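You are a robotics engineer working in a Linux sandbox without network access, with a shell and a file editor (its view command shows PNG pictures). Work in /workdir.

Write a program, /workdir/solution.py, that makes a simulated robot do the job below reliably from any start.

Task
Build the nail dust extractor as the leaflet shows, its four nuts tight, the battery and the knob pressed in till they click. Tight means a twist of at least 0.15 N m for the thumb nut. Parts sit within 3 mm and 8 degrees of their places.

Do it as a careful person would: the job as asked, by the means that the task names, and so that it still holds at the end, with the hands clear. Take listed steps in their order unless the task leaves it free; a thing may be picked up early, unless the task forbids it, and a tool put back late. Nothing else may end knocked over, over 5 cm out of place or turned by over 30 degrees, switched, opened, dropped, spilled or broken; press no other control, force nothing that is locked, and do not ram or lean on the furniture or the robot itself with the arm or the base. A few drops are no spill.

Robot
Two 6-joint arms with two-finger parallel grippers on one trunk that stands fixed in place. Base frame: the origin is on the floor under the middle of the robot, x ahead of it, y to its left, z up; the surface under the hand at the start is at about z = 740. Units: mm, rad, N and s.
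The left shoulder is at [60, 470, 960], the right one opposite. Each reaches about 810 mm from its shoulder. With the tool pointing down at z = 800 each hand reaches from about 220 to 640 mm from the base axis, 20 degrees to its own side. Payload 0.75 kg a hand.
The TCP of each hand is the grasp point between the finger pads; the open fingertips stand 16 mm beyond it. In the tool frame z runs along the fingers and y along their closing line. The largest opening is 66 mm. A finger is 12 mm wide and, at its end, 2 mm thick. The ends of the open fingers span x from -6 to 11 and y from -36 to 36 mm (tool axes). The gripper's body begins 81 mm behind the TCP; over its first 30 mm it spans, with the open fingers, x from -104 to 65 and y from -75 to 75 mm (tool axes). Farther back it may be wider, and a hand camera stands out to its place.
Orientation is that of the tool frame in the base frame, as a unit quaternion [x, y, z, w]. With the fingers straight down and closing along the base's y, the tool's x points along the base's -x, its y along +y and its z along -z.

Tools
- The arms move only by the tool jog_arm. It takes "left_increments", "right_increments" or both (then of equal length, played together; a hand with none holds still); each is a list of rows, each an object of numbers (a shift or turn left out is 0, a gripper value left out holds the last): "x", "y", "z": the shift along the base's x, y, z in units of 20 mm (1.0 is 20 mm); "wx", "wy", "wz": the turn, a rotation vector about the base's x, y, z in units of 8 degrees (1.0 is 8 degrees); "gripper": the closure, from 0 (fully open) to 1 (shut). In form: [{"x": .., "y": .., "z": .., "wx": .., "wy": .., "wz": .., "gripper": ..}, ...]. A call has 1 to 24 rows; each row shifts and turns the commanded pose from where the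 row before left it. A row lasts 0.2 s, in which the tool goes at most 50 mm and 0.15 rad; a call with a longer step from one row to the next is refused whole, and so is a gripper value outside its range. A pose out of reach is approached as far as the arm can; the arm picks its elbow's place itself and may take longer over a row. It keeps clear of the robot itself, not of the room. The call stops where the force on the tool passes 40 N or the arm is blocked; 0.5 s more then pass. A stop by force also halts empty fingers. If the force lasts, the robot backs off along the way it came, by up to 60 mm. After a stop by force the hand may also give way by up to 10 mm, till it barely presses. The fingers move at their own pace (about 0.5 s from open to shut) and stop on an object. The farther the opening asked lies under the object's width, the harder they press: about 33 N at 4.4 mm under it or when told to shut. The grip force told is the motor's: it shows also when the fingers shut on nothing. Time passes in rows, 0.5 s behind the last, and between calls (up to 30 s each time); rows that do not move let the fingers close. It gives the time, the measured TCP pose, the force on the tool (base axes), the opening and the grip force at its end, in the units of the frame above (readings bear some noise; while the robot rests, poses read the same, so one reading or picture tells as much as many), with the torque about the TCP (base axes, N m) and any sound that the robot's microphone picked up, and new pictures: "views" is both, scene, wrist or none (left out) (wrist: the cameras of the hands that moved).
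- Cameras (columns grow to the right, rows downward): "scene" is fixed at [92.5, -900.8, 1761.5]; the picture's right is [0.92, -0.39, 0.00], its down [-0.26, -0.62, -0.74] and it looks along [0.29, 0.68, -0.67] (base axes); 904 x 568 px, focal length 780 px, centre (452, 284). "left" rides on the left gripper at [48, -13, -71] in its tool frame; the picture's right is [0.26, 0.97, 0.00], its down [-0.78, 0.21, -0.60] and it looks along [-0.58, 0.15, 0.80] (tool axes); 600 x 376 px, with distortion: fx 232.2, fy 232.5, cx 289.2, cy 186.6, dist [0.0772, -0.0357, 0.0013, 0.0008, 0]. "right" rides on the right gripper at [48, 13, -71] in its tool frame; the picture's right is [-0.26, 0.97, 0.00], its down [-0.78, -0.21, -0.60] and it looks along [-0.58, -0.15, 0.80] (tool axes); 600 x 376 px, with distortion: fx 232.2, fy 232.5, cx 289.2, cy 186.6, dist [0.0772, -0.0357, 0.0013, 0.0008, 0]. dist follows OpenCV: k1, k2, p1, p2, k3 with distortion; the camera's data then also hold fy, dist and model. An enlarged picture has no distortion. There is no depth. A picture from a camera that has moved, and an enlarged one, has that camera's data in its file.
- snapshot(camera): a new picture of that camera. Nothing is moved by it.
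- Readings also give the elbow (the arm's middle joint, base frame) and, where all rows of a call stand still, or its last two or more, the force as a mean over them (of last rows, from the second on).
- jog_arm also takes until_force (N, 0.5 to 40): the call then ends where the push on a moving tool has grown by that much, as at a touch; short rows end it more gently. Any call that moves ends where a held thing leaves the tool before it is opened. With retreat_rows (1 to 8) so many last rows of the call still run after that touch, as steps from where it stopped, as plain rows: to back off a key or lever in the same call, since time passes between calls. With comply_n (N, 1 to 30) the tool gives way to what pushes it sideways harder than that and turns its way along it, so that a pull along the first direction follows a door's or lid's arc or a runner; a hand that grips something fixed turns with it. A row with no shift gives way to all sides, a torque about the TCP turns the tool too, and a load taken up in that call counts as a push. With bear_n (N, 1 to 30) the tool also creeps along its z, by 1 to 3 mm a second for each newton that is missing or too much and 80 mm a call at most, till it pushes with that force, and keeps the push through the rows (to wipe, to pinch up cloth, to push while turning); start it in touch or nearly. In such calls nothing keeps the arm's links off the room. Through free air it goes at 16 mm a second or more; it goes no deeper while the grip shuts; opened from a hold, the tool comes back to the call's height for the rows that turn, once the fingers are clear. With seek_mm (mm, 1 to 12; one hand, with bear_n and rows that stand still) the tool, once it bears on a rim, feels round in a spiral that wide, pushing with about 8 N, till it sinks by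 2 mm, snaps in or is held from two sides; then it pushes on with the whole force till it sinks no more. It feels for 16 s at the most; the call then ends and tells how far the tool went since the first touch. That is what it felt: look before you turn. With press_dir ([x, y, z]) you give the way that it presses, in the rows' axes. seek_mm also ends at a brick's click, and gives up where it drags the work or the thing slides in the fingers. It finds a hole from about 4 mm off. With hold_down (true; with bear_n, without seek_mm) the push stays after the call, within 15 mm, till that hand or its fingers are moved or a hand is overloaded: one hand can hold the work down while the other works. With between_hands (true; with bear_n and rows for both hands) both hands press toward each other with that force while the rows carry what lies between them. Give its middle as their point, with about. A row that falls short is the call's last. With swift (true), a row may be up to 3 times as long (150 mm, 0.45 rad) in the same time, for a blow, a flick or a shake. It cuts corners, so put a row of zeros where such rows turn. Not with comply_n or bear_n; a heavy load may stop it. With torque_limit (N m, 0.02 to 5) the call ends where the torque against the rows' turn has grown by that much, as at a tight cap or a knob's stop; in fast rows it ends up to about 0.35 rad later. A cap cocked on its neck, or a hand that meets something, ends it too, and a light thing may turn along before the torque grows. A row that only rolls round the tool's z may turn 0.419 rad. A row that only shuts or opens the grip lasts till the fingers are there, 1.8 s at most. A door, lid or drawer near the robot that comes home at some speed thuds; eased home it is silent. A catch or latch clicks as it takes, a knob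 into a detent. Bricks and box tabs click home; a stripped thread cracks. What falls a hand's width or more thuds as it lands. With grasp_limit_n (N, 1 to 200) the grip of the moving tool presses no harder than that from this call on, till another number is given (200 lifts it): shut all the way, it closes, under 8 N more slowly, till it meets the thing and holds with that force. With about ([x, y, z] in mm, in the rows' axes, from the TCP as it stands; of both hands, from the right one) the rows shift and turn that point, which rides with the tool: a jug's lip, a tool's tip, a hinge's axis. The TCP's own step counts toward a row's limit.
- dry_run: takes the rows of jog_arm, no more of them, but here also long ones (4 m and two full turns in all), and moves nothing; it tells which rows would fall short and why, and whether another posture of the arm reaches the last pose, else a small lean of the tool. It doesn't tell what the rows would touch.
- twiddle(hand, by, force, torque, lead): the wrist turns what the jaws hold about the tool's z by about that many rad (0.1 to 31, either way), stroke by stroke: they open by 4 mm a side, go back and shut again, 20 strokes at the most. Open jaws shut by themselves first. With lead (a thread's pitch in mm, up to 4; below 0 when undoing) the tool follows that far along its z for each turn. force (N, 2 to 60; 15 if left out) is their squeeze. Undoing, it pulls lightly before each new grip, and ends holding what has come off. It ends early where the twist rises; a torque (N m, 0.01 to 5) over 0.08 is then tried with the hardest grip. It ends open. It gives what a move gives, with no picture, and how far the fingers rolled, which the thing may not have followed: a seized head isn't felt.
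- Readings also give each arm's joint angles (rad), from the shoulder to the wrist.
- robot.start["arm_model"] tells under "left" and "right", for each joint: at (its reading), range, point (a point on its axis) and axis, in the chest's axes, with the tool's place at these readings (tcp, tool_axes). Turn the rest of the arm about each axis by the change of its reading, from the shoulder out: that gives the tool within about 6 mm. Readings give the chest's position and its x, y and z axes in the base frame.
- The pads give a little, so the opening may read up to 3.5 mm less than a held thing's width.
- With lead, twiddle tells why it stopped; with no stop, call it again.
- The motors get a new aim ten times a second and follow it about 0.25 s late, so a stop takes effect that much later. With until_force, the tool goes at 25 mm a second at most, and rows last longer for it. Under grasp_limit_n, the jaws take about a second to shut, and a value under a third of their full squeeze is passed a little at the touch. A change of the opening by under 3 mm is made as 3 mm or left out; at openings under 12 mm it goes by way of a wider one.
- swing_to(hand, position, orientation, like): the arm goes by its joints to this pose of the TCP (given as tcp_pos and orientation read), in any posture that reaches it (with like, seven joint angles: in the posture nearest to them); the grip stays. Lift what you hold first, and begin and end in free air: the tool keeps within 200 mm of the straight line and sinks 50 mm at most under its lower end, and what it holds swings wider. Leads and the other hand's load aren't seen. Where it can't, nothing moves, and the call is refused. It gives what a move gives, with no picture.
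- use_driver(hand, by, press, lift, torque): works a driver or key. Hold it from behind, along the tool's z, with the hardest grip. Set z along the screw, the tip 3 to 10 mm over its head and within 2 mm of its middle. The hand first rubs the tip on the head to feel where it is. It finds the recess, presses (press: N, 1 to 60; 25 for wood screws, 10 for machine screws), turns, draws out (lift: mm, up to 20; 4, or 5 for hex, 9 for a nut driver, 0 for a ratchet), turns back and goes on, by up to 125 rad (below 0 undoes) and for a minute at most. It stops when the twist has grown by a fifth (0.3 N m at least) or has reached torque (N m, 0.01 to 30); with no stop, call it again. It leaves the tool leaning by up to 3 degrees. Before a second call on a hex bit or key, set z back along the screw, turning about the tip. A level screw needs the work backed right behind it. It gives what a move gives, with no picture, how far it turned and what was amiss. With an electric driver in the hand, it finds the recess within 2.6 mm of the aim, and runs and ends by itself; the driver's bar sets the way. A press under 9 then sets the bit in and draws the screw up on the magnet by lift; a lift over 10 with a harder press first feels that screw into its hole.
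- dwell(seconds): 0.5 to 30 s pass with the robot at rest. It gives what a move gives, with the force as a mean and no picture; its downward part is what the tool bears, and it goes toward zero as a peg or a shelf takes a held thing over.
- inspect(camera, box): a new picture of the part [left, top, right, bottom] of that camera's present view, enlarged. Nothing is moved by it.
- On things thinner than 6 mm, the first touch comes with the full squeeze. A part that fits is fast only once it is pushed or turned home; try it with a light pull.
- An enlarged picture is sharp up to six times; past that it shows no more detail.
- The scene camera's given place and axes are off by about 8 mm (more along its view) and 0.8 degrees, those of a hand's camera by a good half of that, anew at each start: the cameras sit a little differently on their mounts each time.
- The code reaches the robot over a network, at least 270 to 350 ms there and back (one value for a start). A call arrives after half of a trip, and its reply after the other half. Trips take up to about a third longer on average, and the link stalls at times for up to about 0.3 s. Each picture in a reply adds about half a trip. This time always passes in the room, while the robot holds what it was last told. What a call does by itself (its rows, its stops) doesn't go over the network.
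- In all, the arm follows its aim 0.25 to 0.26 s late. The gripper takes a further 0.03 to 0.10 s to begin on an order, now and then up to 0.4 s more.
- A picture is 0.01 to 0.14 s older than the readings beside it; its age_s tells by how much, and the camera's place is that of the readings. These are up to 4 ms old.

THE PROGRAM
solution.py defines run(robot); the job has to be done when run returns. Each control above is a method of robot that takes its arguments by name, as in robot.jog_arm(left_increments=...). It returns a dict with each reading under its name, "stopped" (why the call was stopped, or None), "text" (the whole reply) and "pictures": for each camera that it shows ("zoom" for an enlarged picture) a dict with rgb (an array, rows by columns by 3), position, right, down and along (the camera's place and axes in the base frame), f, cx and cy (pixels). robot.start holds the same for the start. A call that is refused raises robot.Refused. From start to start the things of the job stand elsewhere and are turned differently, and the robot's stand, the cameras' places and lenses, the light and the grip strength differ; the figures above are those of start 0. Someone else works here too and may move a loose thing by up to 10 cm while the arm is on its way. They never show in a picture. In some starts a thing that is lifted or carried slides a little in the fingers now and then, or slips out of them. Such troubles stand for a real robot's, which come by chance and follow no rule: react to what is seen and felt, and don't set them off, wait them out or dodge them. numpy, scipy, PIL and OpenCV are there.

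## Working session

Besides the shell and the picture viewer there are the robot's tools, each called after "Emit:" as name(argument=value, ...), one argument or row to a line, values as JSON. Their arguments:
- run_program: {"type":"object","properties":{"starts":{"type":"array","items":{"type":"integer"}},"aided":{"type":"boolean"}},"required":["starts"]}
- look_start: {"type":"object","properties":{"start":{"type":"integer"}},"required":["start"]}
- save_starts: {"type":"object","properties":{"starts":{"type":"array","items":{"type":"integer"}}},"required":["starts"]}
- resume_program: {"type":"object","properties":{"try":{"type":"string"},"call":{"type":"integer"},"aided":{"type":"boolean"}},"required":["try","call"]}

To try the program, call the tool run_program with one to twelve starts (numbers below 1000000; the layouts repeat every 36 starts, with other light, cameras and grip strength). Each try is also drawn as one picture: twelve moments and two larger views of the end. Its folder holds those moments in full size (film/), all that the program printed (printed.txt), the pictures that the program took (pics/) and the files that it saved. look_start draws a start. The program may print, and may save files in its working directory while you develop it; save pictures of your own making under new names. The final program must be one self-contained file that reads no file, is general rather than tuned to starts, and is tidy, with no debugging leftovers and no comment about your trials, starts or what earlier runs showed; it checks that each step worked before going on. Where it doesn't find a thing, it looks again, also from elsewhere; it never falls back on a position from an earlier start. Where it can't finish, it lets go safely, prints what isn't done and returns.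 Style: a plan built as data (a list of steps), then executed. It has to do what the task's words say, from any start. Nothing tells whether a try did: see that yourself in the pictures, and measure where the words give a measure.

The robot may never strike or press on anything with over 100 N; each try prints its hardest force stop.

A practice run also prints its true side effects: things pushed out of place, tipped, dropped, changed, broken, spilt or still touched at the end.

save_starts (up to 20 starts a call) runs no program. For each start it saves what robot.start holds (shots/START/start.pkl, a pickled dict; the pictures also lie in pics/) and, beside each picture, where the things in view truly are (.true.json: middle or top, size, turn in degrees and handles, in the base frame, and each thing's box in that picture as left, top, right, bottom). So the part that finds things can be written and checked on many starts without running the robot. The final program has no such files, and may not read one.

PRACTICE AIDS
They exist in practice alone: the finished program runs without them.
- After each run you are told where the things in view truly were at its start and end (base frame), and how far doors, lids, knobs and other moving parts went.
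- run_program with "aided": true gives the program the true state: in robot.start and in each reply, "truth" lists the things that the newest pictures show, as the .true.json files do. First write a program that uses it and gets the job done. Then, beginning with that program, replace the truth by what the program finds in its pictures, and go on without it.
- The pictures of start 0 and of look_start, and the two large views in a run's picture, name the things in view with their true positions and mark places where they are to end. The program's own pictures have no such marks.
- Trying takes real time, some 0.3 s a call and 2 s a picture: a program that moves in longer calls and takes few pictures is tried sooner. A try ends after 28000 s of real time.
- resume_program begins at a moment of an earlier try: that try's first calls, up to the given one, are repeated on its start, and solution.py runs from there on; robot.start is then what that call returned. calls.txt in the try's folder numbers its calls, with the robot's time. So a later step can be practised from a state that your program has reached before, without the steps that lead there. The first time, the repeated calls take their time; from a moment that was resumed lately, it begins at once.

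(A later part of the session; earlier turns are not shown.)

Emit:
run_program(
  starts=[9,12,14,17,3,16,18,19,20,21,22,23],
)

```text
start 9: the program ran to its end; ended at 3506 s after 1764 calls; force stops 0; side effects: none; picture: runs/033_start9/film.png
truly, at the start (base frame, mm): extractor housing middle [442.0, 97.0, 784.0], turned -89.0 degrees; fan damper middle [279.0, 342.0, 745.0], turned -143.0 degrees; frame spacer middle [286.0, 464.0, 745.0], turned 68.0 degrees; fan damper middle [392.0, 593.0, 745.0], turned 150.0 degrees; frame spacer middle [414.0, 459.0, 753.0], turned 83.0 degrees; fan damper middle [281.0, 172.0, 745.0], turned 161.0 degrees; frame spacer middle [588.0, 179.0, 745.0], turned 147.0 degrees; fan damper middle [584.0, 441.0, 753.0], turned -80.0 degrees; frame spacer middle [273.0, 285.0, 745.0], turned 61.0 degrees; extractor fan middle [492.0, 545.0, 759.0], turned -180.0 degrees; filter frame middle [480.0, 307.0, 759.0], turned -121.0 degrees; filter cassette middle [679.0, -399.0, 750.0], turned 94.0 degrees; filter cassette middle [541.0, -287.0, 758.0], turned -113.0 degrees; extractor grille middle [502.0, -123.0, 763.0], turned -90.0 degrees; wrist rest middle [338.0, -286.0, 763.0], turned -103.0 degrees; thumb nut middle [288.0, 40.0, 747.0], turned 138.0 degrees
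truly, at the end (base frame, mm): extractor housing middle [443.0, 98.0, 784.0], turned -89.0 degrees; filter frame middle [417.0, 123.0, 804.0], turned -89.0 degrees; filter cassette middle [417.0, 150.0, 805.0], turned -89.0 degrees; filter cassette middle [418.0, 96.0, 805.0], turned 91.0 degrees; extractor grille middle [417.0, 124.0, 823.0], turned -89.0 degrees; wrist rest middle [523.0, 125.0, 833.0], turned -89.0 degrees; thumb nut middle [469.0, 177.0, 825.0], turned 67.0 degrees; thumb nut middle [366.0, 70.0, 825.0], turned -62.0 degrees; thumb nut middle [364.0, 175.0, 825.0], turned -169.0 degrees; thumb nut middle [471.0, 72.0, 825.0], turned 158.0 degrees; battery pack middle [479.0, 16.0, 781.0], turned 91.0 degrees; speed knob middle [377.0, 15.0, 795.0], turned 1.0 degrees; fan board middle [450.0, 385.0, 745.0], turned -90.0 degrees; grille board middle [450.0, -185.0, 748.0], turned -90.0 degrees
DONE

start 12: the program ran to its end; ended at 3849 s after 1923 calls; force stops 0; side effects: none; picture: runs/033_start12/film.png
truly, at the start (base frame, mm): extractor housing middle [513.0, 41.0, 784.0], turned -90.0 degrees; fan damper middle [334.0, 334.0, 745.0], turned -5.0 degrees; frame spacer middle [332.0, 154.0, 745.0], turned -155.0 degrees; fan damper middle [448.0, 177.0, 753.0], turned -92.0 degrees; frame spacer middle [341.0, 397.0, 745.0], turned -107.0 degrees; fan damper middle [440.0, 328.0, 753.0], turned -34.0 degrees; frame spacer middle [329.0, 121.0, 745.0], turned 168.0 degrees; fan damper middle [373.0, -49.0, 745.0], turned -134.0 degrees; frame spacer middle [326.0, 16.0, 745.0], turned -32.0 degrees; extractor fan middle [588.0, 424.0, 760.0], turned 34.0 degrees; filter frame middle [588.0, 242.0, 759.0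], turned -86.0 degrees; filter cassette middle [598.0, -479.0, 750.0], turned 47.0 degrees; filter cassette middle [577.0, -316.0, 758.0], turned -157.0 degrees; extractor grille middle [552.0, -173.0, 763.0], turned -90.0 degrees; wrist rest middle [452.0, -489.0, 755.0], turned -39.0 degrees; thumb nut middle [335.0, -256.0, 747.0], turned -148.0 degrees
truly, at the end (base frame, mm): extractor housing middle [510.0, 44.0, 784.0], turned -92.0 degrees; filter frame middle [486.0, 72.0, 804.0], turned -92.0 degrees; filter cassette middle [485.0, 45.0, 805.0], turned 88.0 degrees; filter cassette middle [487.0, 99.0, 805.0], turned 87.0 degrees; extractor grille middle [486.0, 71.0, 823.0], turned -92.0 degrees; wrist rest middle [591.0, 67.0, 833.0], turned 88.0 degrees; thumb nut middle [435.0, 126.0, 825.0], turned 152.0 degrees; thumb nut middle [536.0, 17.0, 825.0], turned 98.0 degrees; thumb nut middle [540.0, 122.0, 825.0], turned -59.0 degrees; thumb nut middle [431.0, 21.0, 825.0], turned 151.0 degrees; battery pack middle [543.0, -39.0, 793.0], turned 88.0 degrees; speed knob middle [440.0, -35.0, 795.0], turned -127.0 degrees; fan board middle [511.0, 320.0, 745.0], turned -90.0 degrees; grille board middle [500.0, -235.0, 748.0], turned -90.0 degrees
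the damper at 52, -52: the damper isn't where it was
the battery at 60, -108: the battery doesn't show in its seat
the battery at 60, -108: the battery can't be got to its place
the battery at 60, -108: the battery can't be got to its place
the battery at 60, -108: the battery can't be got to its place
the battery at 60, -108: the battery can't be got to its place
the battery at 60, -108: the battery can't be got to its place
FAILED [18]

start 14: the program ran to its end; ended at 3293 s after 1714 calls; force stops 0; side effects: none; picture: runs/033_start14/film.png
truly, at the start (base frame, mm): extractor housing middle [467.0, -1.0, 784.0], turned -91.0 degrees; fan damper middle [330.0, 487.0, 745.0], turned -97.0 degrees; frame spacer middle [281.0, 230.0, 745.0], turned -161.0 degrees; fan damper middle [369.0, 516.0, 745.0], turned 46.0 degrees; frame spacer middle [380.0, 367.0, 753.0], turned 3.0 degrees; fan damper middle [541.0, 257.0, 753.0], turned 140.0 degrees; frame spacer middle [322.0, 284.0, 753.0], turned 114.0 degrees; fan damper middle [295.0, 469.0, 745.0], turned -35.0 degrees; frame spacer middle [408.0, 364.0, 753.0], turned 65.0 degrees; extractor fan middle [568.0, 405.0, 760.0], turned 113.0 degrees; filter frame middle [446.0, 201.0, 759.0], turned 13.0 degrees; filter cassette middle [593.0, -377.0, 758.0], turned -81.0 degrees; filter cassette middle [328.0, -233.0, 758.0], turned 179.0 degrees; extractor grille middle [502.0, -223.0, 763.0], turned -90.0 degrees; wrist rest middle [362.0, -443.0, 762.0], turned -94.0 degrees; thumb nut middle [262.0, -161.0, 747.0], turned -78.0 degrees
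truly, at the end (base frame, mm): extractor housing middle [460.0, -5.0, 784.0], turned -90.0 degrees; extractor fan middle [435.0, 21.0, 770.0], turned 90.0 degrees; filter frame middle [435.0, 22.0, 804.0], turned 90.0 degrees; filter cassette middle [435.0, -6.0, 805.0], turned -90.0 degrees; filter cassette middle [435.0, 48.0, 805.0], turned 90.0 degrees; extractor grille middle [435.0, 22.0, 823.0], turned -90.0 degrees; wrist rest middle [539.0, 21.0, 833.0], turned 90.0 degrees; thumb nut middle [382.0, -31.0, 825.0], turned -103.0 degrees; thumb nut middle [383.0, 74.0, 825.0], turned -63.0 degrees; thumb nut middle [487.0, -31.0, 825.0], turned 73.0 degrees; thumb nut middle [488.0, 74.0, 825.0], turned 79.0 degrees; battery pack middle [494.0, -87.0, 781.0], turned -90.0 degrees; speed knob middle [393.0, -86.0, 795.0], turned 134.0 degrees; fan board middle [450.0, 285.0, 745.0], turned -90.0 degrees; grille board middle [450.0, -285.0, 748.0], turned -90.0 degrees
the spacer at 52, -52: the way is out of the left arm's reach
DONE

start 17: the program ran to its end; ended at 3307 s after 1692 calls; force stops 0; side effects: none; picture: runs/033_start17/film.png
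truly, at the start (base frame, mm): extractor housing middle [429.0, 7.0, 784.0], turned -90.0 degrees; fan damper middle [423.0, 217.0, 753.0], turned 70.0 degrees; frame spacer middle [279.0, 441.0, 745.0], turned -119.0 degrees; fan damper middle [353.0, 400.0, 753.0], turned 161.0 degrees; frame spacer middle [286.0, 285.0, 745.0], turned 83.0 degrees; fan damper middle [430.0, 509.0, 745.0], turned 3.0 degrees; frame spacer middle [380.0, 209.0, 753.0], turned -123.0 degrees; fan damper middle [300.0, 155.0, 747.0], turned 91.0 degrees; frame spacer middle [525.0, 472.0, 745.0], turned 47.0 degrees; extractor fan middle [502.0, 357.0, 760.0], turned -90.0 degrees; filter frame middle [538.0, 208.0, 759.0], turned 17.0 degrees; filter cassette middle [546.0, -339.0, 758.0], turned -90.0 degrees; filter cassette middle [601.0, -425.0, 757.0], turned 52.0 degrees; extractor grille middle [502.0, -223.0, 763.0], turned -90.0 degrees; wrist rest middle [389.0, -469.0, 760.0], turned 74.0 degrees; thumb nut middle [281.0, -141.0, 747.0], turned 110.0 degrees
truly, at the end (base frame, mm): extractor housing middle [422.0, 13.0, 784.0], turned -91.0 degrees; filter frame middle [397.0, 40.0, 804.0], turned 89.0 degrees; filter cassette middle [397.0, 13.0, 805.0], turned -91.0 degrees; filter cassette middle [398.0, 67.0, 805.0], turned 89.0 degrees; extractor grille middle [397.0, 39.0, 823.0], turned -91.0 degrees; wrist rest middle [502.0, 38.0, 833.0], turned -91.0 degrees; thumb nut middle [449.0, -14.0, 825.0], turned 94.0 degrees; thumb nut middle [344.0, -13.0, 825.0], turned -29.0 degrees; thumb nut middle [450.0, 91.0, 825.0], turned 120.0 degrees; thumb nut middle [345.0, 92.0, 825.0], turned -162.0 degrees; battery pack middle [455.0, -70.0, 781.0], turned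 -91.0 degrees; speed knob middle [354.0, -68.0, 795.0], turned -36.0 degrees; fan board middle [450.0, 285.0, 745.0], turned -90.0 degrees; grille board middle [450.0, -285.0, 748.0], turned -90.0 degrees
the nut at -52, -52: the nut doesn't show in its seat
DONE

start 3: the program ran to its end; ended at 3391 s after 1743 calls; force stops 0; side effects: none; picture: runs/033_start3/film.png
truly, at the start (base frame, mm): extractor housing middle [460.0, 50.0, 784.0], turned -90.0 degrees; fan damper middle [328.0, 175.0, 745.0], turned 109.0 degrees; frame spacer middle [294.0, 521.0, 745.0], turned -44.0 degrees; fan damper middle [378.0, 351.0, 753.0], turned -157.0 degrees; frame spacer middle [594.0, 389.0, 745.0], turned -103.0 degrees; fan damper middle [632.0, 117.0, 745.0], turned 80.0 degrees; frame spacer middle [289.0, 71.0, 745.0], turned 72.0 degrees; fan damper middle [328.0, 514.0, 745.0], turned 172.0 degrees; frame spacer middle [292.0, 145.0, 745.0], turned -89.0 degrees; extractor fan middle [441.0, 520.0, 758.0], turned 31.0 degrees; filter frame middle [570.0, 240.0, 759.0], turned -8.0 degrees; filter cassette middle [560.0, -442.0, 750.0], turned 98.0 degrees; filter cassette middle [707.0, -266.0, 750.0], turned 117.0 degrees; extractor grille middle [502.0, -173.0, 763.0], turned -90.0 degrees; wrist rest middle [362.0, -253.0, 763.0], turned 93.0 degrees; thumb nut middle [300.0, 106.0, 747.0], turned 95.0 degrees
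truly, at the end (base frame, mm): extractor housing middle [455.0, 59.0, 784.0], turned -92.0 degrees; filter frame middle [431.0, 85.0, 804.0], turned 88.0 degrees; filter cassette middle [430.0, 58.0, 805.0], turned -92.0 degrees; filter cassette middle [432.0, 112.0, 805.0], turned -92.0 degrees; extractor grille middle [430.0, 87.0, 823.0], turned -92.0 degrees; wrist rest middle [535.0, 83.0, 833.0], turned 88.0 degrees; thumb nut middle [481.0, 32.0, 825.0], turned -6.0 degrees; thumb nut middle [485.0, 137.0, 825.0], turned -106.0 degrees; thumb nut middle [376.0, 35.0, 825.0], turned 50.0 degrees; thumb nut middle [380.0, 140.0, 825.0], turned -12.0 degrees; battery pack middle [487.0, -24.0, 781.0], turned 88.0 degrees; speed knob middle [385.0, -21.0, 795.0], turned 172.0 degrees; fan board middle [450.0, 335.0, 745.0], turned -90.0 degrees; grille board middle [450.0, -235.0, 748.0], turned -90.0 degrees
the damper at -52, 52: the damper isn't where it was
DONE

start 16: the program ran to its end; ended at 3371 s after 1786 calls; force stops 0; side effects: none; picture: runs/033_start16/film.png
truly, at the start (base frame, mm): extractor housing middle [505.0, 48.0, 784.0], turned -85.0 degrees; fan damper middle [471.0, 527.0, 745.0], turned 102.0 degrees; frame spacer middle [369.0, 543.0, 745.0], turned -163.0 degrees; fan damper middle [342.0, 104.0, 745.0], turned 93.0 degrees; frame spacer middle [428.0, 328.0, 753.0], turned -178.0 degrees; fan damper middle [664.0, 120.0, 745.0], turned 25.0 degrees; frame spacer middle [371.0, 254.0, 753.0], turned -179.0 degrees; fan damper middle [340.0, 167.0, 745.0], turned -22.0 degrees; frame spacer middle [348.0, -16.0, 745.0], turned 78.0 degrees; extractor fan middle [608.0, 467.0, 760.0], turned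 -80.0 degrees; filter frame middle [552.0, 263.0, 759.0], turned -90.0 degrees; filter cassette middle [653.0, -292.0, 757.0], turned -72.0 degrees; filter cassette middle [652.0, -443.0, 750.0], turned 77.0 degrees; extractor grille middle [552.0, -173.0, 763.0], turned -90.0 degrees; wrist rest middle [394.0, -291.0, 763.0], turned -90.0 degrees; thumb nut middle [434.0, -170.0, 755.0], turned 88.0 degrees
truly, at the end (base frame, mm): extractor housing middle [432.0, 47.0, 784.0], turned -82.0 degrees; filter frame middle [403.0, 68.0, 804.0], turned -82.0 degrees; filter cassette middle [400.0, 95.0, 805.0], turned -82.0 degrees; filter cassette middle [407.0, 42.0, 805.0], turned 98.0 degrees; extractor grille middle [403.0, 70.0, 823.0], turned -82.0 degrees; wrist rest middle [507.0, 83.0, 833.0], turned 97.0 degrees; thumb nut middle [448.0, 128.0, 825.0], turned 106.0 degrees; thumb nut middle [359.0, 10.0, 825.0], turned 71.0 degrees; thumb nut middle [344.0, 114.0, 825.0], turned 140.0 degrees; thumb nut middle [463.0, 24.0, 825.0], turned -28.0 degrees; battery pack middle [477.0, -30.0, 781.0], turned -82.0 degrees; speed knob middle [377.0, -44.0, 795.0], turned -142.0 degrees; fan board middle [500.0, 335.0, 745.0], turned -90.0 degrees; grille board middle [500.0, -235.0, 748.0], turned -90.0 degrees
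the wrist rest at 105, 0: the way is out of the right arm's reach
DONE

start 18: the program ran to its end; ended at 3292 s after 1671 calls; force stops 0; side effects: none; picture: runs/033_start18/film.png
truly, at the start (base frame, mm): extractor housing middle [504.0, 49.0, 784.0], turned -90.0 degrees; fan damper middle [333.0, 410.0, 745.0], turned 98.0 degrees; fan damper middle [316.0, 342.0, 745.0], turned 100.0 degrees; frame spacer middle [322.0, 29.0, 745.0], turned 165.0 degrees; fan damper middle [410.0, 349.0, 753.0], turned 67.0 degrees; frame spacer middle [432.0, 517.0, 745.0], turned 92.0 degrees; frame spacer middle [371.0, 310.0, 753.0], turned 8.0 degrees; extractor fan middle [552.0, 407.0, 760.0], turned -90.0 degrees; filter frame middle [552.0, 263.0, 759.0], turned -90.0 degrees; filter cassette middle [600.0, -294.0, 758.0], turned -93.0 degrees; filter cassette middle [598.0, -409.0, 755.0], turned 23.0 degrees; extractor grille middle [562.0, -176.0, 763.0], turned -93.0 degrees; wrist rest middle [366.0, -349.0, 763.0], turned -135.0 degrees; thumb nut middle [354.0, -32.0, 747.0], turned -145.0 degrees; thumb nut middle [366.0, 98.0, 747.0], turned 10.0 degrees; thumb nut middle [325.0, -96.0, 747.0], turned -11.0 degrees
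truly, at the end (base frame, mm): extractor housing middle [399.0, 56.0, 784.0], turned -89.0 degrees; extractor fan middle [374.0, 82.0, 770.0], turned -179.0 degrees; filter frame middle [374.0, 83.0, 804.0], turned -89.0 degrees; filter cassette middle [375.0, 55.0, 805.0], turned -89.0 degrees; filter cassette middle [374.0, 109.0, 805.0], turned 91.0 degrees; extractor grille middle [374.0, 83.0, 823.0], turned -89.0 degrees; wrist rest middle [479.0, 84.0, 833.0], turned 91.0 degrees; thumb nut middle [322.0, 29.0, 825.0], turned -169.0 degrees; thumb nut middle [425.0, 135.0, 825.0], turned -94.0 degrees; thumb nut middle [320.0, 134.0, 825.0], turned -19.0 degrees; thumb nut middle [427.0, 30.0, 825.0], turned 130.0 degrees; battery pack middle [435.0, -25.0, 781.0], turned -89.0 degrees; speed knob middle [333.0, -27.0, 795.0], turned -146.0 degrees; fan board middle [500.0, 335.0, 745.0], turned -90.0 degrees; grille board middle [507.0, -235.0, 748.0], turned -93.0 degrees
the fan at 0, 0: stopped in row 2 (left hand): the held thing left the tool; the commanded pose is now the measured one
DONE

start 19: the program ran to its end; ended at 3647 s after 1888 calls; force stops 0; side effects: none; picture: runs/033_start19/film.png
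truly, at the start (base frame, mm): extractor housing middle [513.0, 45.0, 784.0], turned -92.0 degrees; fan damper middle [369.0, 354.0, 745.0], turned 73.0 degrees; frame spacer middle [405.0, 240.0, 753.0], turned -33.0 degrees; frame spacer middle [555.0, 460.0, 753.0], turned 142.0 degrees; fan damper middle [448.0, 313.0, 753.0], turned 100.0 degrees; frame spacer middle [436.0, 479.0, 753.0], turned -28.0 degrees; fan damper middle [343.0, 322.0, 745.0], turned 6.0 degrees; frame spacer middle [329.0, 409.0, 745.0], turned -70.0 degrees; extractor fan middle [700.0, 467.0, 760.0], turned 155.0 degrees; filter frame middle [600.0, 282.0, 759.0], turned 4.0 degrees; filter cassette middle [392.0, -150.0, 758.0], turned -55.0 degrees; filter cassette middle [579.0, -498.0, 750.0], turned -8.0 degrees; extractor grille middle [552.0, -173.0, 763.0], turned -90.0 degrees; wrist rest middle [407.0, -382.0, 763.0], turned -87.0 degrees; thumb nut middle [355.0, -55.0, 747.0], turned 4.0 degrees; thumb nut middle [326.0, 25.0, 747.0], turned 131.0 degrees
truly, at the end (base frame, mm): extractor housing middle [508.0, 53.0, 784.0], turned -91.0 degrees; extractor fan middle [483.0, 79.0, 770.0], turned 89.0 degrees; filter frame middle [483.0, 79.0, 804.0], turned 89.0 degrees; filter cassette middle [484.0, 106.0, 805.0], turned 89.0 degrees; filter cassette middle [483.0, 52.0, 805.0], turned 89.0 degrees; extractor grille middle [483.0, 80.0, 823.0], turned -91.0 degrees; wrist rest middle [406.0, 197.0, 816.0], turned -46.0 degrees; thumb nut middle [535.0, 26.0, 825.0], turned -25.0 degrees; thumb nut middle [536.0, 131.0, 825.0], turned 110.0 degrees; thumb nut middle [431.0, 132.0, 825.0], turned 137.0 degrees; thumb nut middle [430.0, 27.0, 825.0], turned -173.0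 degrees; battery pack middle [541.0, -30.0, 781.0], turned 89.0 degrees; speed knob middle [440.0, -28.0, 795.0], turned -30.0 degrees; fan board middle [550.0, 366.0, 745.0], turned -96.0 degrees; grille board middle [500.0, -235.0, 748.0], turned -90.0 degrees
the damper at 52, -52: the damper isn't where it was
the wrist rest at 105, 0: the wrist rest isn't between the fingers
the wrist rest at 105, 0: there is no free way for the left hand
the wrist rest at 105, 0: there is no free way for the left hand
the wrist rest at 105, 0: there is no free way for the left hand
the wrist rest at 105, 0: there is no free way for the left hand
the wrist rest at 105, 0: there is no free way for the left hand
FAILED [19]

start 20: the program ran to its end; ended at 3031 s after 1567 calls; force stops 0; side effects: none; picture: runs/033_start20/film.png
truly, at the start (base frame, mm): extractor housing middle [454.0, -8.0, 784.0], turned -89.0 degrees; fan damper middle [477.0, 491.0, 745.0], turned 44.0 degrees; frame spacer middle [322.0, 65.0, 745.0], turned 58.0 degrees; fan damper middle [600.0, 106.0, 745.0], turned -110.0 degrees; frame spacer middle [305.0, 488.0, 745.0], turned 93.0 degrees; fan damper middle [278.0, 347.0, 745.0], turned -126.0 degrees; frame spacer middle [383.0, 188.0, 753.0], turned 20.0 degrees; fan damper middle [284.0, 144.0, 745.0], turned 94.0 degrees; frame spacer middle [413.0, 501.0, 745.0], turned -104.0 degrees; extractor fan middle [602.0, 370.0, 759.0], turned -92.0 degrees; filter frame middle [502.0, 213.0, 759.0], turned -90.0 degrees; filter cassette middle [546.0, -339.0, 758.0], turned -90.0 degrees; filter cassette middle [582.0, -446.0, 756.0], turned -1.0 degrees; extractor grille middle [502.0, -223.0, 763.0], turned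 -90.0 degrees; wrist rest middle [364.0, -446.0, 761.0], turned -32.0 degrees; thumb nut middle [310.0, -24.0, 747.0], turned 9.0 degrees
truly, at the end (base frame, mm): extractor housing middle [447.0, -14.0, 784.0], turned -88.0 degrees; filter frame middle [421.0, 11.0, 804.0], turned -88.0 degrees; filter cassette middle [422.0, -16.0, 805.0], turned -88.0 degrees; filter cassette middle [420.0, 37.0, 805.0], turned 92.0 degrees; extractor grille middle [421.0, 12.0, 823.0], turned -88.0 degrees; wrist rest middle [526.0, 15.0, 833.0], turned -87.0 degrees; thumb nut middle [475.0, -39.0, 825.0], turned -3.0 degrees; thumb nut middle [367.0, 62.0, 825.0], turned 165.0 degrees; thumb nut middle [472.0, 66.0, 825.0], turned 3.0 degrees; thumb nut middle [370.0, -43.0, 825.0], turned 110.0 degrees; battery pack middle [484.0, -94.0, 781.0], turned -88.0 degrees; speed knob middle [383.0, -98.0, 795.0], turned 44.0 degrees; grille board middle [450.0, -285.0, 748.0], turned -90.0 degrees; fan board middle [450.0, 285.0, 745.0], turned -90.0 degrees
the frame at 0, 0: the frame isn't where it was
DONE

start 21: the program ran to its end; ended at 3551 s after 1779 calls; force stops 0; side effects: none; picture: runs/033_start21/film.png
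truly, at the start (base frame, mm): extractor housing middle [516.0, 157.0, 784.0], turned -93.0 degrees; fan damper middle [395.0, 359.0, 753.0], turned -148.0 degrees; frame spacer middle [370.0, 159.0, 745.0], turned -61.0 degrees; fan damper middle [436.0, 439.0, 753.0], turned 105.0 degrees; frame spacer middle [336.0, 327.0, 745.0], turned -77.0 degrees; fan damper middle [332.0, 220.0, 745.0], turned -42.0 degrees; frame spacer middle [337.0, 581.0, 745.0], turned -55.0 degrees; fan damper middle [325.0, 475.0, 745.0], turned 47.0 degrees; frame spacer middle [353.0, 390.0, 745.0], turned -57.0 degrees; extractor fan middle [548.0, 575.0, 760.0], turned 1.0 degrees; filter frame middle [554.0, 401.0, 759.0], turned -106.0 degrees; filter cassette middle [475.0, -368.0, 750.0], turned -79.0 degrees; filter cassette middle [593.0, -319.0, 755.0], turned 178.0 degrees; extractor grille middle [589.0, -83.0, 763.0], turned -97.0 degrees; wrist rest middle [381.0, -237.0, 763.0], turned -70.0 degrees; thumb nut middle [412.0, -78.0, 755.0], turned -58.0 degrees
truly, at the end (base frame, mm): extractor housing middle [410.0, 167.0, 784.0], turned -92.0 degrees; extractor fan middle [387.0, 194.0, 770.0], turned -2.0 degrees; filter frame middle [387.0, 194.0, 804.0], turned -92.0 degrees; filter cassette middle [386.0, 167.0, 805.0], turned 88.0 degrees; filter cassette middle [388.0, 221.0, 805.0], turned -92.0 degrees; extractor grille middle [386.0, 195.0, 823.0], turned -92.0 degrees; wrist rest middle [491.0, 190.0, 833.0], turned -92.0 degrees; thumb nut middle [336.0, 249.0, 825.0], turned -54.0 degrees; thumb nut middle [332.0, 144.0, 825.0], turned 7.0 degrees; thumb nut middle [437.0, 140.0, 825.0], turned 137.0 degrees; thumb nut middle [441.0, 244.0,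 825.0], turned 133.0 degrees; battery pack middle [442.0, 84.0, 782.0], turned 88.0 degrees; speed knob middle [340.0, 88.0, 795.0], turned -52.0 degrees; fan board middle [500.0, 435.0, 745.0], turned -90.0 degrees
the grille at 0, 0: the grille can't be got to its place
DONE

start 22: the program ran to its end; ended at 3417 s after 1804 calls; force stops 0; side effects: none; picture: runs/033_start22/film.png
truly, at the start (base frame, mm): extractor housing middle [468.0, 94.0, 784.0], turned -87.0 degrees; fan damper middle [597.0, 458.0, 753.0], turned 0.0 degrees; frame spacer middle [367.0, 272.0, 753.0], turned -98.0 degrees; fan damper middle [286.0, 126.0, 745.0], turned 71.0 degrees; frame spacer middle [283.0, 374.0, 745.0], turned -13.0 degrees; fan damper middle [401.0, 314.0, 753.0], turned 117.0 degrees; frame spacer middle [271.0, 327.0, 745.0], turned 165.0 degrees; fan damper middle [306.0, 339.0, 745.0], turned -66.0 degrees; frame spacer middle [272.0, -30.0, 745.0], turned 19.0 degrees; extractor fan middle [390.0, 578.0, 757.0], turned -13.0 degrees; filter frame middle [570.0, 297.0, 759.0], turned -4.0 degrees; filter cassette middle [474.0, -317.0, 758.0], turned -122.0 degrees; filter cassette middle [678.0, -192.0, 750.0], turned 17.0 degrees; extractor grille middle [502.0, -123.0, 763.0], turned -90.0 degrees; wrist rest middle [344.0, -241.0, 763.0], turned -90.0 degrees; thumb nut middle [301.0, 11.0, 747.0], turned -72.0 degrees
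truly, at the end (base frame, mm): extractor housing middle [467.0, 95.0, 784.0], turned -88.0 degrees; extractor fan middle [442.0, 120.0, 770.0], turned -88.0 degrees; filter frame middle [441.0, 121.0, 804.0], turned 92.0 degrees; filter cassette middle [441.0, 148.0, 805.0], turned 92.0 degrees; filter cassette middle [442.0, 94.0, 805.0], turned 92.0 degrees; extractor grille middle [442.0, 120.0, 823.0], turned -88.0 degrees; wrist rest middle [547.0, 124.0, 833.0], turned -88.0 degrees; thumb nut middle [492.0, 175.0, 825.0], turned -90.0 degrees; thumb nut middle [391.0, 66.0, 825.0], turned 15.0 degrees; thumb nut middle [387.0, 171.0, 825.0], turned 126.0 degrees; thumb nut middle [495.0, 70.0, 825.0], turned 140.0 degrees; battery pack middle [504.0, 15.0, 781.0], turned 92.0 degrees; speed knob middle [403.0, 11.0, 795.0], turned 172.0 degrees; fan board middle [463.0, 387.0, 745.0], turned -91.0 degrees; grille board middle [450.0, -185.0, 748.0], turned -90.0 degrees
the damper at -52, 52: the damper isn't where it was
the cassette at 0, -27: stopped in row 1 (right hand): the held thing left the tool; the commanded pose is now the measured one
the cassette at 0, -27: the cassette isn't where it was
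the wrist rest at 105, 0: something is in the way of the left hand
DONE

start 23: the program ran to its end; ended at 4259 s after 2193 calls; force stops 0; side effects: none; picture: runs/033_start23/film.png
truly, at the start (base frame, mm): extractor housing middle [500.0, 38.0, 784.0], turned -90.0 degrees; fan damper middle [443.0, 477.0, 747.0], turned -176.0 degrees; frame spacer middle [317.0, 362.0, 745.0], turned 157.0 degrees; fan damper middle [443.0, 553.0, 745.0], turned -54.0 degrees; frame spacer middle [461.0, 433.0, 753.0], turned 101.0 degrees; fan damper middle [348.0, -32.0, 745.0], turned 26.0 degrees; fan damper middle [317.0, 464.0, 745.0], turned -115.0 degrees; frame spacer middle [685.0, 162.0, 745.0], turned -103.0 degrees; extractor fan middle [636.0, 416.0, 760.0], turned -123.0 degrees; filter frame middle [555.0, 245.0, 759.0], turned -91.0 degrees; filter cassette middle [596.0, -289.0, 758.0], turned -90.0 degrees; filter cassette middle [628.0, -383.0, 758.0], turned -39.0 degrees; extractor grille middle [552.0, -173.0, 763.0], turned -90.0 degrees; wrist rest middle [377.0, -370.0, 763.0], turned -87.0 degrees; thumb nut middle [367.0, -229.0, 755.0], turned -78.0 degrees; thumb nut middle [306.0, -50.0, 747.0], turned -145.0 degrees
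truly, at the end (base frame, mm): extractor housing middle [491.0, 43.0, 784.0], turned -95.0 degrees; frame spacer middle [525.0, 119.0, 788.0], turned 67.0 degrees; extractor fan middle [468.0, 71.0, 770.0], turned 175.0 degrees; filter frame middle [468.0, 71.0, 804.0], turned -95.0 degrees; filter cassette middle [470.0, 98.0, 805.0], turned 85.0 degrees; filter cassette middle [466.0, 45.0, 805.0], turned -95.0 degrees; extractor grille middle [468.0, 71.0, 823.0], turned -95.0 degrees; wrist rest middle [573.0, 62.0, 833.0], turned -95.0 degrees; thumb nut middle [411.0, 23.0, 825.0], turned -63.0 degrees; thumb nut middle [516.0, 14.0, 825.0], turned 134.0 degrees; thumb nut middle [420.0, 128.0, 825.0], turned -133.0 degrees; thumb nut middle [525.0, 119.0, 825.0], turned -2.0 degrees; battery pack middle [519.0, -42.0, 781.0], turned 85.0 degrees; speed knob middle [417.0, -33.0, 795.0], turned 47.0 degrees; fan board middle [504.0, 318.0, 745.0], turned -91.0 degrees; grille board middle [500.0, -235.0, 748.0], turned -90.0 degrees
the damper at -52, -52: something is in the way of the left hand
the damper at -52, -52: something is in the way of the left hand
the damper at -52, -52: something is in the way of the left hand
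the damper at -52, -52: something is in the way of the left hand
the frame at 0, 0: the frame isn't where it was
DONE
```

```bash
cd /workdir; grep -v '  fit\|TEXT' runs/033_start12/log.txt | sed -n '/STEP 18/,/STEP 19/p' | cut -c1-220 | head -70
```

```text
STEP 18 the battery at 60, -108 call 1749 real 3203 cpu 172
 TAKE battery [ 487.2 -294.   746.9] tilt 0 right lean 20->20 cost 2.3  True call 1749
   down 1758 [-0.5  0.2  0.4 -0.8  0.9  0. ] push -0.2
   gap 33.3 28.0
   load q0.84 tilt 1.1
   load q0.83 tilt 0.4
   housing q0.60 201 [ 1.1  1.3 -0.1  0.1  0.   0.1]
   down 1774 [-0.4 -0.1  1.8 -0.8  0.7  0.2] push -3.3
   wiggle 2 z 832.9 err [-0.4 -0.9 -3.9 -0.9  1.   0.1] push 7.2
   load q0.73 tilt 6.2
   insert True over 4.0 err [-1.3 -1.1 -5.4 -0.7  1.5 -0.3] push 6.6 call 1782
   NOT SIGHTED q0.44 150 [ 0.3  0.4 -4.  -0.3 -0.6  0. ] call 1786
   NOT SIGHTED q0.29 131 [-0.7 -0.4 -1.8  0.2 -0.6  0.1] call 1788
 TROUBLE the battery doesn't show in its seat call 1788
 RECOVER call 1788
   NOT SIGHTED q0.28 131 [-0.2  0.3 -0.6 -0.1  0.  -0.2] call 1793
   NOT SIGHTED q0.25 127 [ 1.9 -0.1 -0.2  0.1  1.8 -0.3] call 1795
 EX 1799 [537.9 -43.4 780.8] ['battery'] ('battery', array([544.2, -44.7, 772.7]), 'tilt 19')
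 TROUBLE the battery can't be got to its place call 1799
 RECOVER call 1799
   NOT SIGHTED q0.28 131 [-0.3  0.  -1.2 -0.  -0.1  0.1] call 1806
   NOT SIGHTED q0.24 127 [ 1.8  0.1 -0.7 -0.1  1.9 -0.4] call 1808
 EX 1812 [537.3 -44.4 768.3] ['battery'] ('battery', array([542.8, -41.4, 774. ]), 'tilt 19')
 TROUBLE the battery can't be got to its place call 1812
 RECOVER call 1812
   NOT SIGHTED q0.49 162 [-1.7  0.5  0.7  0.6 -0.2  2.5] call 1817
   NOT SIGHTED q0.46 154 [-1.   1.2  1.2 -0.3 -1.4  0.4] call 1819
 EX 1823 [536.2 -43.  769. ] ['battery'] ('battery', array([546.3, -43.7, 773.3]), 'tilt 22')
 TROUBLE the battery can't be got to its place call 1823
 RECOVER call 1823
   NOT SIGHTED q0.27 129 [-0.2 -0.  -1.3 -0.1 -0.3 -0.3] call 1828
   NOT SIGHTED q0.25 126 [ 1.7  0.4 -0.4 -0.1  1.8 -0.1] call 1830
 EX 1834 [538.3 -43.9 767. ] ['battery'] ('battery', array([535.8, -62.4, 800.4]), 'tilt 91')
 TROUBLE the battery can't be got to its place call 1834
 RECOVER call 1834
   NOT SIGHTED q0.27 131 [-0.2 -0.1 -0.2  0.  -0.4 -0.3] call 1841
   NOT SIGHTED q0.24 126 [ 1.7  0.4 -0.5 -0.2  2.  -0.2] call 1843
 EX 1847 [536.3 -41.4 788.1] ['battery'] ('battery', array([542.9, -43.8, 774.1]), 'tilt 18')
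 TROUBLE the battery can't be got to its place call 1847
 TROUBLE the battery at 60, -108 failed 6 times call 1847
Traceback (most recent call last):
  File "solution.py", line 2534, in main
    try: do_steps(P,w,part)
         ~~~~~~~~^^^^^^^^^^
  File "solution.py", line 2520, in do_steps
    w.do(PLAN[i]); del w.bench.real; checkpoint(P,w,'%02d'%(i+1))
    ~~~~^^^^^^^^^
  File "solution.py", line 2199, in do
    self.persist(step, lambda: self.complete(step), lambda: self.recover(step))
    ~~~~~~~~~~~~^^^^^^^^^^^^^^^^^^^^^^^^^^^^^^^^^^^^^^^^^^^^^^^^^^^^^^^^^^^^^^^
  File "solution.py", line 2192, in persist
    raise Trouble("%s failed %d times" % (name, self.TRIES))
<run_path>.Trouble: the battery at 60, -108 failed 6 times

STEP 19 the wrist rest at 105, 0 call 1848 real 3404 cpu 255
```

```bash
cd /workdir && grep -v '  fit\|TEXT' runs/033_start19/log.txt | sed -n '/STEP 19/,$p' | cut -c1-220 | head -50
```

```text
STEP 19 the wrist rest at 105, 0 call 1723 real 3044 cpu 173
 TAKE wrist rest [ 409.4 -377.6  747.5] tilt 6 right lean 6->0 cost 5.0  [ 386.5 -150.8  748. ] call 1725
   down 1735 [ 0.1  0.2  0.9 -0.1  0.4  0.1] push -0.5
   gap 45.6 15.8
   down 1743 [ 0.9  0.   0.9  0.1  0.3 -0.6] push -1.4
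 TROUBLE the wrist rest  call 1752
 EX 1756 [ 386.1 -149.9  754.5] ['wrist rest'] ('wrist rest', array([ 386.6, -149.8,  747.8]), 'tilt 0')
 TAKE wrist rest [ 386.6 -149.8  747.8] tilt 0 left lean 30->30 cost 3.3  True call 1756
   down 1768 [ 0.6  0.   1.4 -2.2  1.8  0.1] push 0.5
 TROUBLE the wrist rest isn't between the fingers call 1769
 RECOVER call 1769
 EX 1779 [ 385.9 -149.9  754.4] ['wrist rest'] ('wrist rest', array([ 371.3, -154.7,  771.1]), 'tilt 90')
 TAKE wrist rest [ 371.3 -154.7  771.1] tilt 90 right lean 45->45 cost 9.2  [ 386.5 -140.8  824. ] call 1779
   down 1790 [-0.3 -0.  -0.   0.3  0.2 -0. ] push 1.3
   gap 29.2 16.5
   down 1799 [ 0.   0.8 -0.5 -0.4  0.8  0. ] push 0.8
 TROUBLE the wrist rest  call 1808
 EX 1810 [ 387.2 -126.4  753.4] ['wrist rest'] None
 SEARCH 1810 ['wrist rest'] 150
 EX 1823 [402.9 -41.1 794. ] ['wrist rest'] ('wrist rest', array([388.1, -63.8, 812.8]), 'tilt 149')
 TAKE wrist rest [388.1 -63.8 812.8] tilt 149 left lean 19->40 cost 7.8  [401.5 199.2 816. ] call 1823
   down 1834 [ 0.1 -0.2  4.5 -1.8  1.8  0.4] push -0.2
   gap 45.9 18.0
   down 1844 [-0.   0.3  0.  -2.2  2.3 -0.1] push -1.7
 TROUBLE the wrist rest  call 1854
 EX 1858 [391.  199.  747.6] ['wrist rest'] ('wrist rest', array([417.9, 205.2, 815.6]), 'tilt 90')
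 TAKE wrist rest [417.9 205.2 815.6] tilt 90 left lean 0->0 cost 6.4  [599.5 331.7 824. ] call 1858
 TROUBLE there is no free way for the left hand call 1859
 RECOVER call 1859
 TAKE wrist rest [417.9 205.2 815.6] tilt 90 left lean 0->0 cost 6.4  [599.5 331.7 824. ] call 1866
 TROUBLE there is no free way for the left hand call 1867
 RECOVER call 1867
 TAKE wrist rest [417.9 205.2 815.6] tilt 90 left lean 0->0 cost 6.4  [599.5 331.7 824. ] call 1872
 TROUBLE there is no free way for the left hand call 1873
 RECOVER call 1873
 TAKE wrist rest [417.9 205.2 815.6] tilt 90 left lean 0->0 cost 6.4  [599.5 331.7 824. ] call 1878
 TROUBLE there is no free way for the left hand call 1879
 RECOVER call 1879
 TAKE wrist rest [417.9 205.2 815.6] tilt 90 left lean 0->0 cost 6.4  [599.5 331.7 824. ] call 1884
 TROUBLE there is no free way for the left hand call 1885
 TROUBLE the wrist rest at 105, 0 failed 6 times call 1885
Traceback (most recent call last):
  File "solution.py", line 2534, in main
    try: do_steps(P,w,part)
         ~~~~~~~~^^^^^^^^^^
  File "solution.py", line 2520, in do_steps
    w.do(PLAN[i]); del w.bench.real; checkpoint(P,w,'%02d'%(i+1))
    ~~~~^^^^^^^^^
  File "solution.py", line 2199, in do
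    self.persist(step, lambda: self.complete(step), lambda: self.recover(step))
```

```bash
cd /workdir && ls runs/033_start12 | head -50 | tr '\n' ' '; ls runs/033_start12/pics | tail -60 | tr '\n' ' '; cat dev/mont.py; sed -n '1765,1790p' runs/033_start12/calls.txt | cut -c1-200; cat dev/harness.py
```

```text
calls.txt ck_00.pkl ck_01.pkl ck_02.pkl ck_03.pkl ck_04.pkl ck_05.pkl ck_06.pkl ck_07.pkl ck_08.pkl ck_09.pkl ck_10.pkl ck_11.pkl ck_12.pkl ck_13.pkl ck_14.pkl ck_15.pkl ck_16.pkl ck_17.pkl ck_18.pkl ck_20.pkl f_0285.jpg f_0294.jpg f_0296.jpg f_0310.jpg f_0314.jpg f_0317.jpg f_0322.jpg f_0338.jpg f_0340.jpg f_0343.jpg f_0357.jpg f_0360.jpg f_0376.jpg f_0380.jpg f_0384.jpg f_0393.jpg f_0396.jpg f_0410.jpg f_0414.jpg f_0417.jpg f_0426.jpg f_0429.jpg f_0443.jpg f_0447.jpg f_0452.jpg f_0462.jpg f_0465.jpg f_0495.jpg f_0499.jpg 785_zoom.json 785_zoom.png 787_zoom.json 787_zoom.png 794_zoom.json 794_zoom.png 804_zoom.json 804_zoom.png 807_zoom.json 807_zoom.png 808_left.json 808_left.png 827_zoom.json 827_zoom.png 831_zoom.json 831_zoom.png 836_zoom.json 836_zoom.png 845_zoom.json 845_zoom.png 848_zoom.json 848_zoom.png 849_right.json 849_right.png 866_zoom.json 866_zoom.png 870_zoom.json 870_zoom.png 872_right.json 872_right.png 875_zoom.json 875_zoom.png 885_zoom.json 885_zoom.png 887_zoom.json 887_zoom.png 888_right.json 888_right.png 905_zoom.json 905_zoom.png 909_zoom.json 909_zoom.png 915_zoom.json 915_zoom.png 925_zoom.json 925_zoom.png 928_zoom.json 928_zoom.png 929_left.json 929_left.png 945_zoom.json 945_zoom.png 949_zoom.json 949_zoom.png 952_zoom.json 952_zoom.png 971_zoom.json 971_zoom.png 992_zoom.json 992_zoom.png import sys,cv2,numpy as np
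# mont.py out cols scale files...
out,cols,sc=sys.argv[1],int(sys.argv[2]),float(sys.argv[3])
ims=[]
for f in sys.argv[4:]:
    im=cv2.imread(f); im=cv2.resize(im,None,fx=sc,fy=sc,interpolation=cv2.INTER_AREA if sc<1 else cv2.INTER_CUBIC)
    cv2.putText(im,f.split('/')[-1][:-4],(3,14),0,.5,(0,255,255),1); ims.append(im)
h=max(i.shape[0] for i in ims); w=max(i.shape[1] for i in ims)
rows=(len(ims)+cols-1)//cols
M=np.zeros((rows*h,cols*w,3),np.uint8)
for k,i in enumerate(ims): M[k//cols*h:k//cols*h+i.shape[0],k%cols*w:k%cols*w+i.shape[1]]=i
cv2.imwrite(out,M)
1765 3508.9 s snapshot
1766 3511.2 s jog_arm
1767 3512.9 s jog_arm
1768 3514.1 s jog_arm
1769 3515.4 s jog_arm
1770 3516.6 s jog_arm
1771 3517.9 s jog_arm
1772 3518.9 s jog_arm
1773 3520.0 s jog_arm
1774 3521.1 s jog_arm
1775 3522.3 s jog_arm
1776 3523.5 s jog_arm
1777 3524.8 s jog_arm
1778 3528.3 s jog_arm
1779 3529.6 s jog_arm
1780 3530.9 s jog_arm
1781 3532.2 s jog_arm
1782 3532.5 s inspect
1783 3534.1 s jog_arm
1784 3535.3 s jog_arm
1785 3538.2 s jog_arm
1786 3538.6 s inspect
1787 3544.3 s jog_arm
1788 3544.6 s inspect
1789 3547.1 s jog_arm
1790 3549.2 s jog_arm
import pickle,time,os,traceback
np.set_printoptions(suppress=True,precision=1,linewidth=220)
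LOG=open('log.txt','w')
def log(*a): print(*a,file=LOG,flush=True)
DEG=np.array([1,1,1,57.3,57.3,57.3])
def keep(v,gap=66): return dict(rgb=v.rgb,pose=v.pose,f=v.focal,c=v.centre,lens=v.lens,tool=v.tool,gap=gap)
class Proxy:
    def __init__(s,r): s._r=r; s.start=r.start; s.Refused=getattr(r,'Refused',None); s.n=0; s.last=r.start
    def __getattr__(s,name):
        f=getattr(s._r,name)
        def call(**k):
            s.n+=1; r=f(**k); s.last=r
            if r.get('stopped'): log('   STOP',s.n,name,r['stopped'])
            odd=[l for l in r['text'].split('\n') if l and not l.startswith(('left','right','time','chest'))]
            if odd and name not in('snapshot','inspect'): log('   TEXT',s.n,odd)
            return r
        return call
SHAPES=dict(robot=ROBOT_DECK,housing=HOUSING,walls=WALLS,zone=LEAFLET_ZONE,**{n:p[0] for n,p in PROPS.items()})
def plain(o,memo):
    if isinstance(o,Proxy): return ('@robot',)
    if isinstance(o,Step): return ('@step',PLAN.index(o))
    if isinstance(o,Kind): return ('@kind',o.name)
    if isinstance(o,(list,tuple)): return type(o)(plain(x,memo) for x in o)
    if isinstance(o,dict): return {plain(k,memo):plain(x,memo) for k,x in o.items()}
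    if isinstance(o,Shape): return ('@shape',[n for n,x in SHAPES.items() if x is o][0])
    if type(o).__name__ in globals() and hasattr(o,'__dict__'):
        if id(o) in memo: return ('@ref',id(o))
        memo[id(o)]=o; return ('@obj',id(o),type(o).__name__,plain(o.__dict__,memo))
    return o
def unplain(o,memo,robot):
    if isinstance(o,tuple) and o and isinstance(o[0],str) and o[0][:1]=='@':
        if o[0]=='@robot': return robot
        if o[0]=='@step': return PLAN[o[1]]
        if o[0]=='@kind': return [k for k in KIT if k.name==o[1]][0]
        if o[0]=='@shape': return SHAPES[o[1]]
        if o[0]=='@mat': return None
        if o[0]=='@ref': return memo[o[1]]
        x=object.__new__(globals()[o[2]]); memo[o[1]]=x; x.__dict__.update(unplain(o[3],memo,robot)); return x
    if isinstance(o,(list,tuple)): return type(o)(unplain(x,memo,robot) for x in o)
    if isinstance(o,dict): return {unplain(k,memo,robot):unplain(x,memo,robot) for k,x in o.items()}
    return o
def checkpoint(P,w,tag):
    pickle.dump((P.n,plain(w,{})),open(f'ck_{tag}.pkl','wb')); log(f'CK {tag} call {P.n} t {max(a.reply["time"] for a in w.bench.arms)}')
def restore(P,path):
    P.n,d=pickle.load(open(path,'rb')); return unplain(d,{},P)
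def overlay(v,shape,P,name,text=''):
    im=v.rgb[...,::-1].copy()
    for p in edge_pixels(v,shape,P)[1]: cv2.circle(im,(int(p[0]*16),int(p[1]*16)),12,(0,0,255),-1,cv2.LINE_AA,4)
    cv2.putText(im,text,(3,14),0,.5,(0,255,255),1); cv2.imwrite(name+'.jpg',im)

def run(robot):
    global PX
    PX=Proxy(robot)
    try: main(PX)
    except Exception: log(traceback.format_exc()); print(traceback.format_exc()[-300:])
    pickle.dump(REC,open('rec.pkl','wb'))
def peek(arm,pts,shapes=(),name='p'):
    v=arm.zoom(pts); im=v.rgb[...,::-1].copy()
    for shape,P in shapes:
        for p in edge_pixels(v,shape,P)[1]: cv2.circle(im,(int(p[0]*16),int(p[1]*16)),12,(0,0,255),-1,cv2.LINE_AA,4)
    cv2.imwrite('f_%04d%s.jpg'%(PX.n,name),im); return v
_refit=refit; TRACE=[0]; REC=[]
def refit(views,kind,guess,doubt,blurs=Fit.NEAR):
    f=_refit(views,kind,guess,doubt,blurs)
    if TRACE[0]:
        log('   fit',kind.name,'q%.2f'%f.quality,f.count,twist_between(guess,f.pose,guess[:3,3])*DEG); overlay(views[0],kind.shape,f.pose,'f_%04d'%PX.n,kind.name)
    return f
_play=Arm.play
def play(self,*a,**k):
    _play(self,*a,**k)
    REC.append((self.side,self.chain.solve(self.command),self.angles,np.r_[self.reading('ft_force'),self.reading('ft_torque')],self.way.copy(),self.aim))
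    if TRACE[0]>1: log('     ',PX.n,'z%.1f'%self.target[2,3],'err',self.error*DEG,'F',np.array(self.reading('ft_force')),'gap',self.gap)
Arm.play=play
```

```bash
cd /workdir && R=runs/033_start12; python dev/mont.py out/m.png 3 0.8 $R/pics/1764_zoom.png $R/pics/1782_zoom.png $R/pics/1786_zoom.png $R/pics/1788_zoom.png $R/f_1782.jpg $R/pics/1819_zoom.png
```

```text
[ WARN:0@0.008] global loadsave.cpp:275 findDecoder imread_('runs/033_start12/pics/1764_zoom.png'): can't open/read file: check file path/integrity
Traceback (most recent call last):
  File "/workdir/dev/mont.py", line 6, in <module>
    im=cv2.imread(f); im=cv2.resize(im,None,fx=sc,fy=sc,interpolation=cv2.INTER_AREA if sc<1 else cv2.INTER_CUBIC)
                         ~~~~~~~~~~^^^^^^^^^^^^^^^^^^^^^^^^^^^^^^^^^^^^^^^^^^^^^^^^^^^^^^^^^^^^^^^^^^^^^^^^^^^^^^^
cv2.error: OpenCV(4.12.0) /io/opencv/modules/imgproc/src/resize.cpp:4208: error: (-215:Assertion failed) !ssize.empty() in function 'resize'
```

View /workdir/out/m.png

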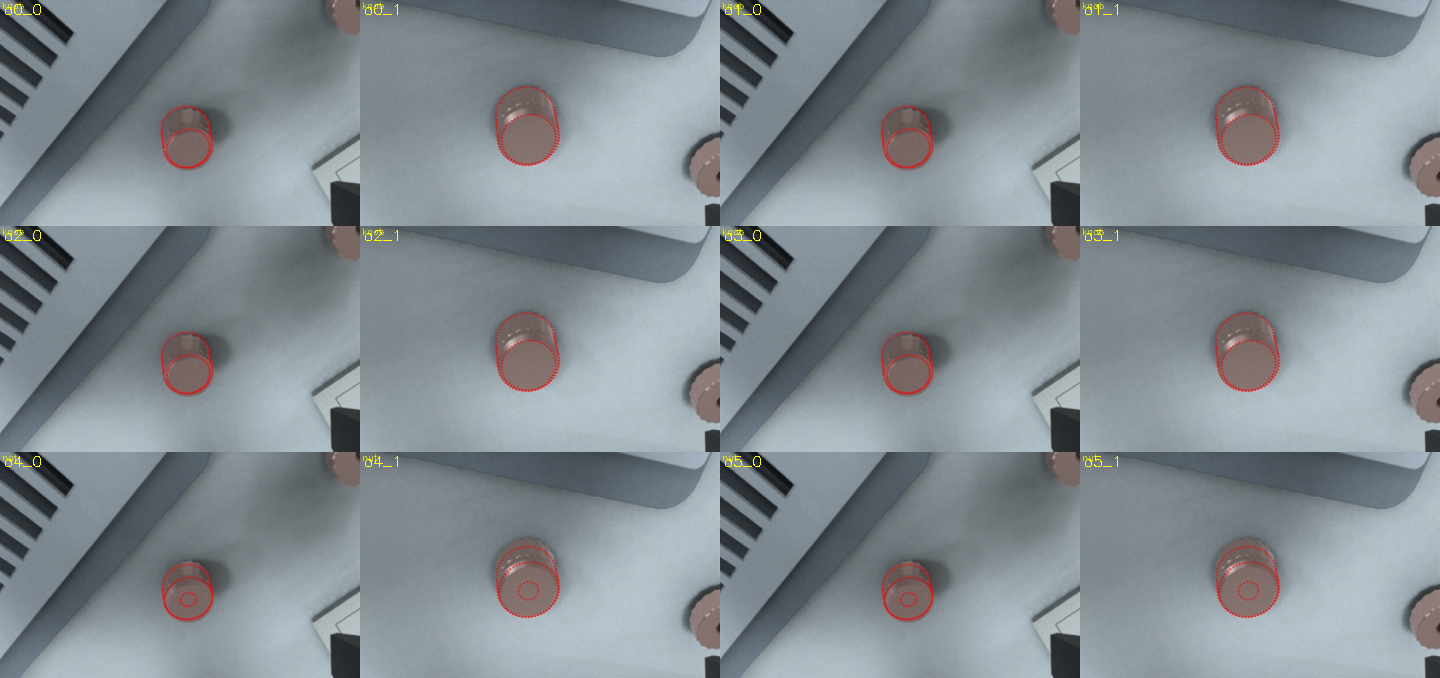

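```bash
cd /workdir && R=runs/033_start12; ls $R/pics | grep '^17[5-9].*png' | tr '\n' ' '; ls $R | grep 'f_17[5-9]' | tr '\n' ' ';  python dev/mont.py out/m.png 3 0.8 $R/f_1764.jpg $R/pics/1782_zoom.png $R/pics/1786_zoom.png $R/pics/1788_zoom.png $R/f_1782.jpg $R/pics/1819_zoom.png
```

```text
1754_zoom.png 175_left.png 1766_left.png 1772_zoom.png 177_left.png 1781_zoom.png 1783_zoom.png 1784_right.png f_1752.jpg f_1761.jpg f_1764.jpg f_1782.jpg f_1786.jpg f_1788.jpg f_1793.jpg f_1795.jpg f_1797.jpg f_1799.jpg [ WARN:0@0.010] global loadsave.cpp:275 findDecoder imread_('runs/033_start12/pics/1782_zoom.png'): can't open/read file: check file path/integrity
Traceback (most recent call last):
  File "/workdir/dev/mont.py", line 6, in <module>
    im=cv2.imread(f); im=cv2.resize(im,None,fx=sc,fy=sc,interpolation=cv2.INTER_AREA if sc<1 else cv2.INTER_CUBIC)
                         ~~~~~~~~~~^^^^^^^^^^^^^^^^^^^^^^^^^^^^^^^^^^^^^^^^^^^^^^^^^^^^^^^^^^^^^^^^^^^^^^^^^^^^^^^
cv2.error: OpenCV(4.12.0) /io/opencv/modules/imgproc/src/resize.cpp:4208: error: (-215:Assertion failed) !ssize.empty() in function 'resize'
```

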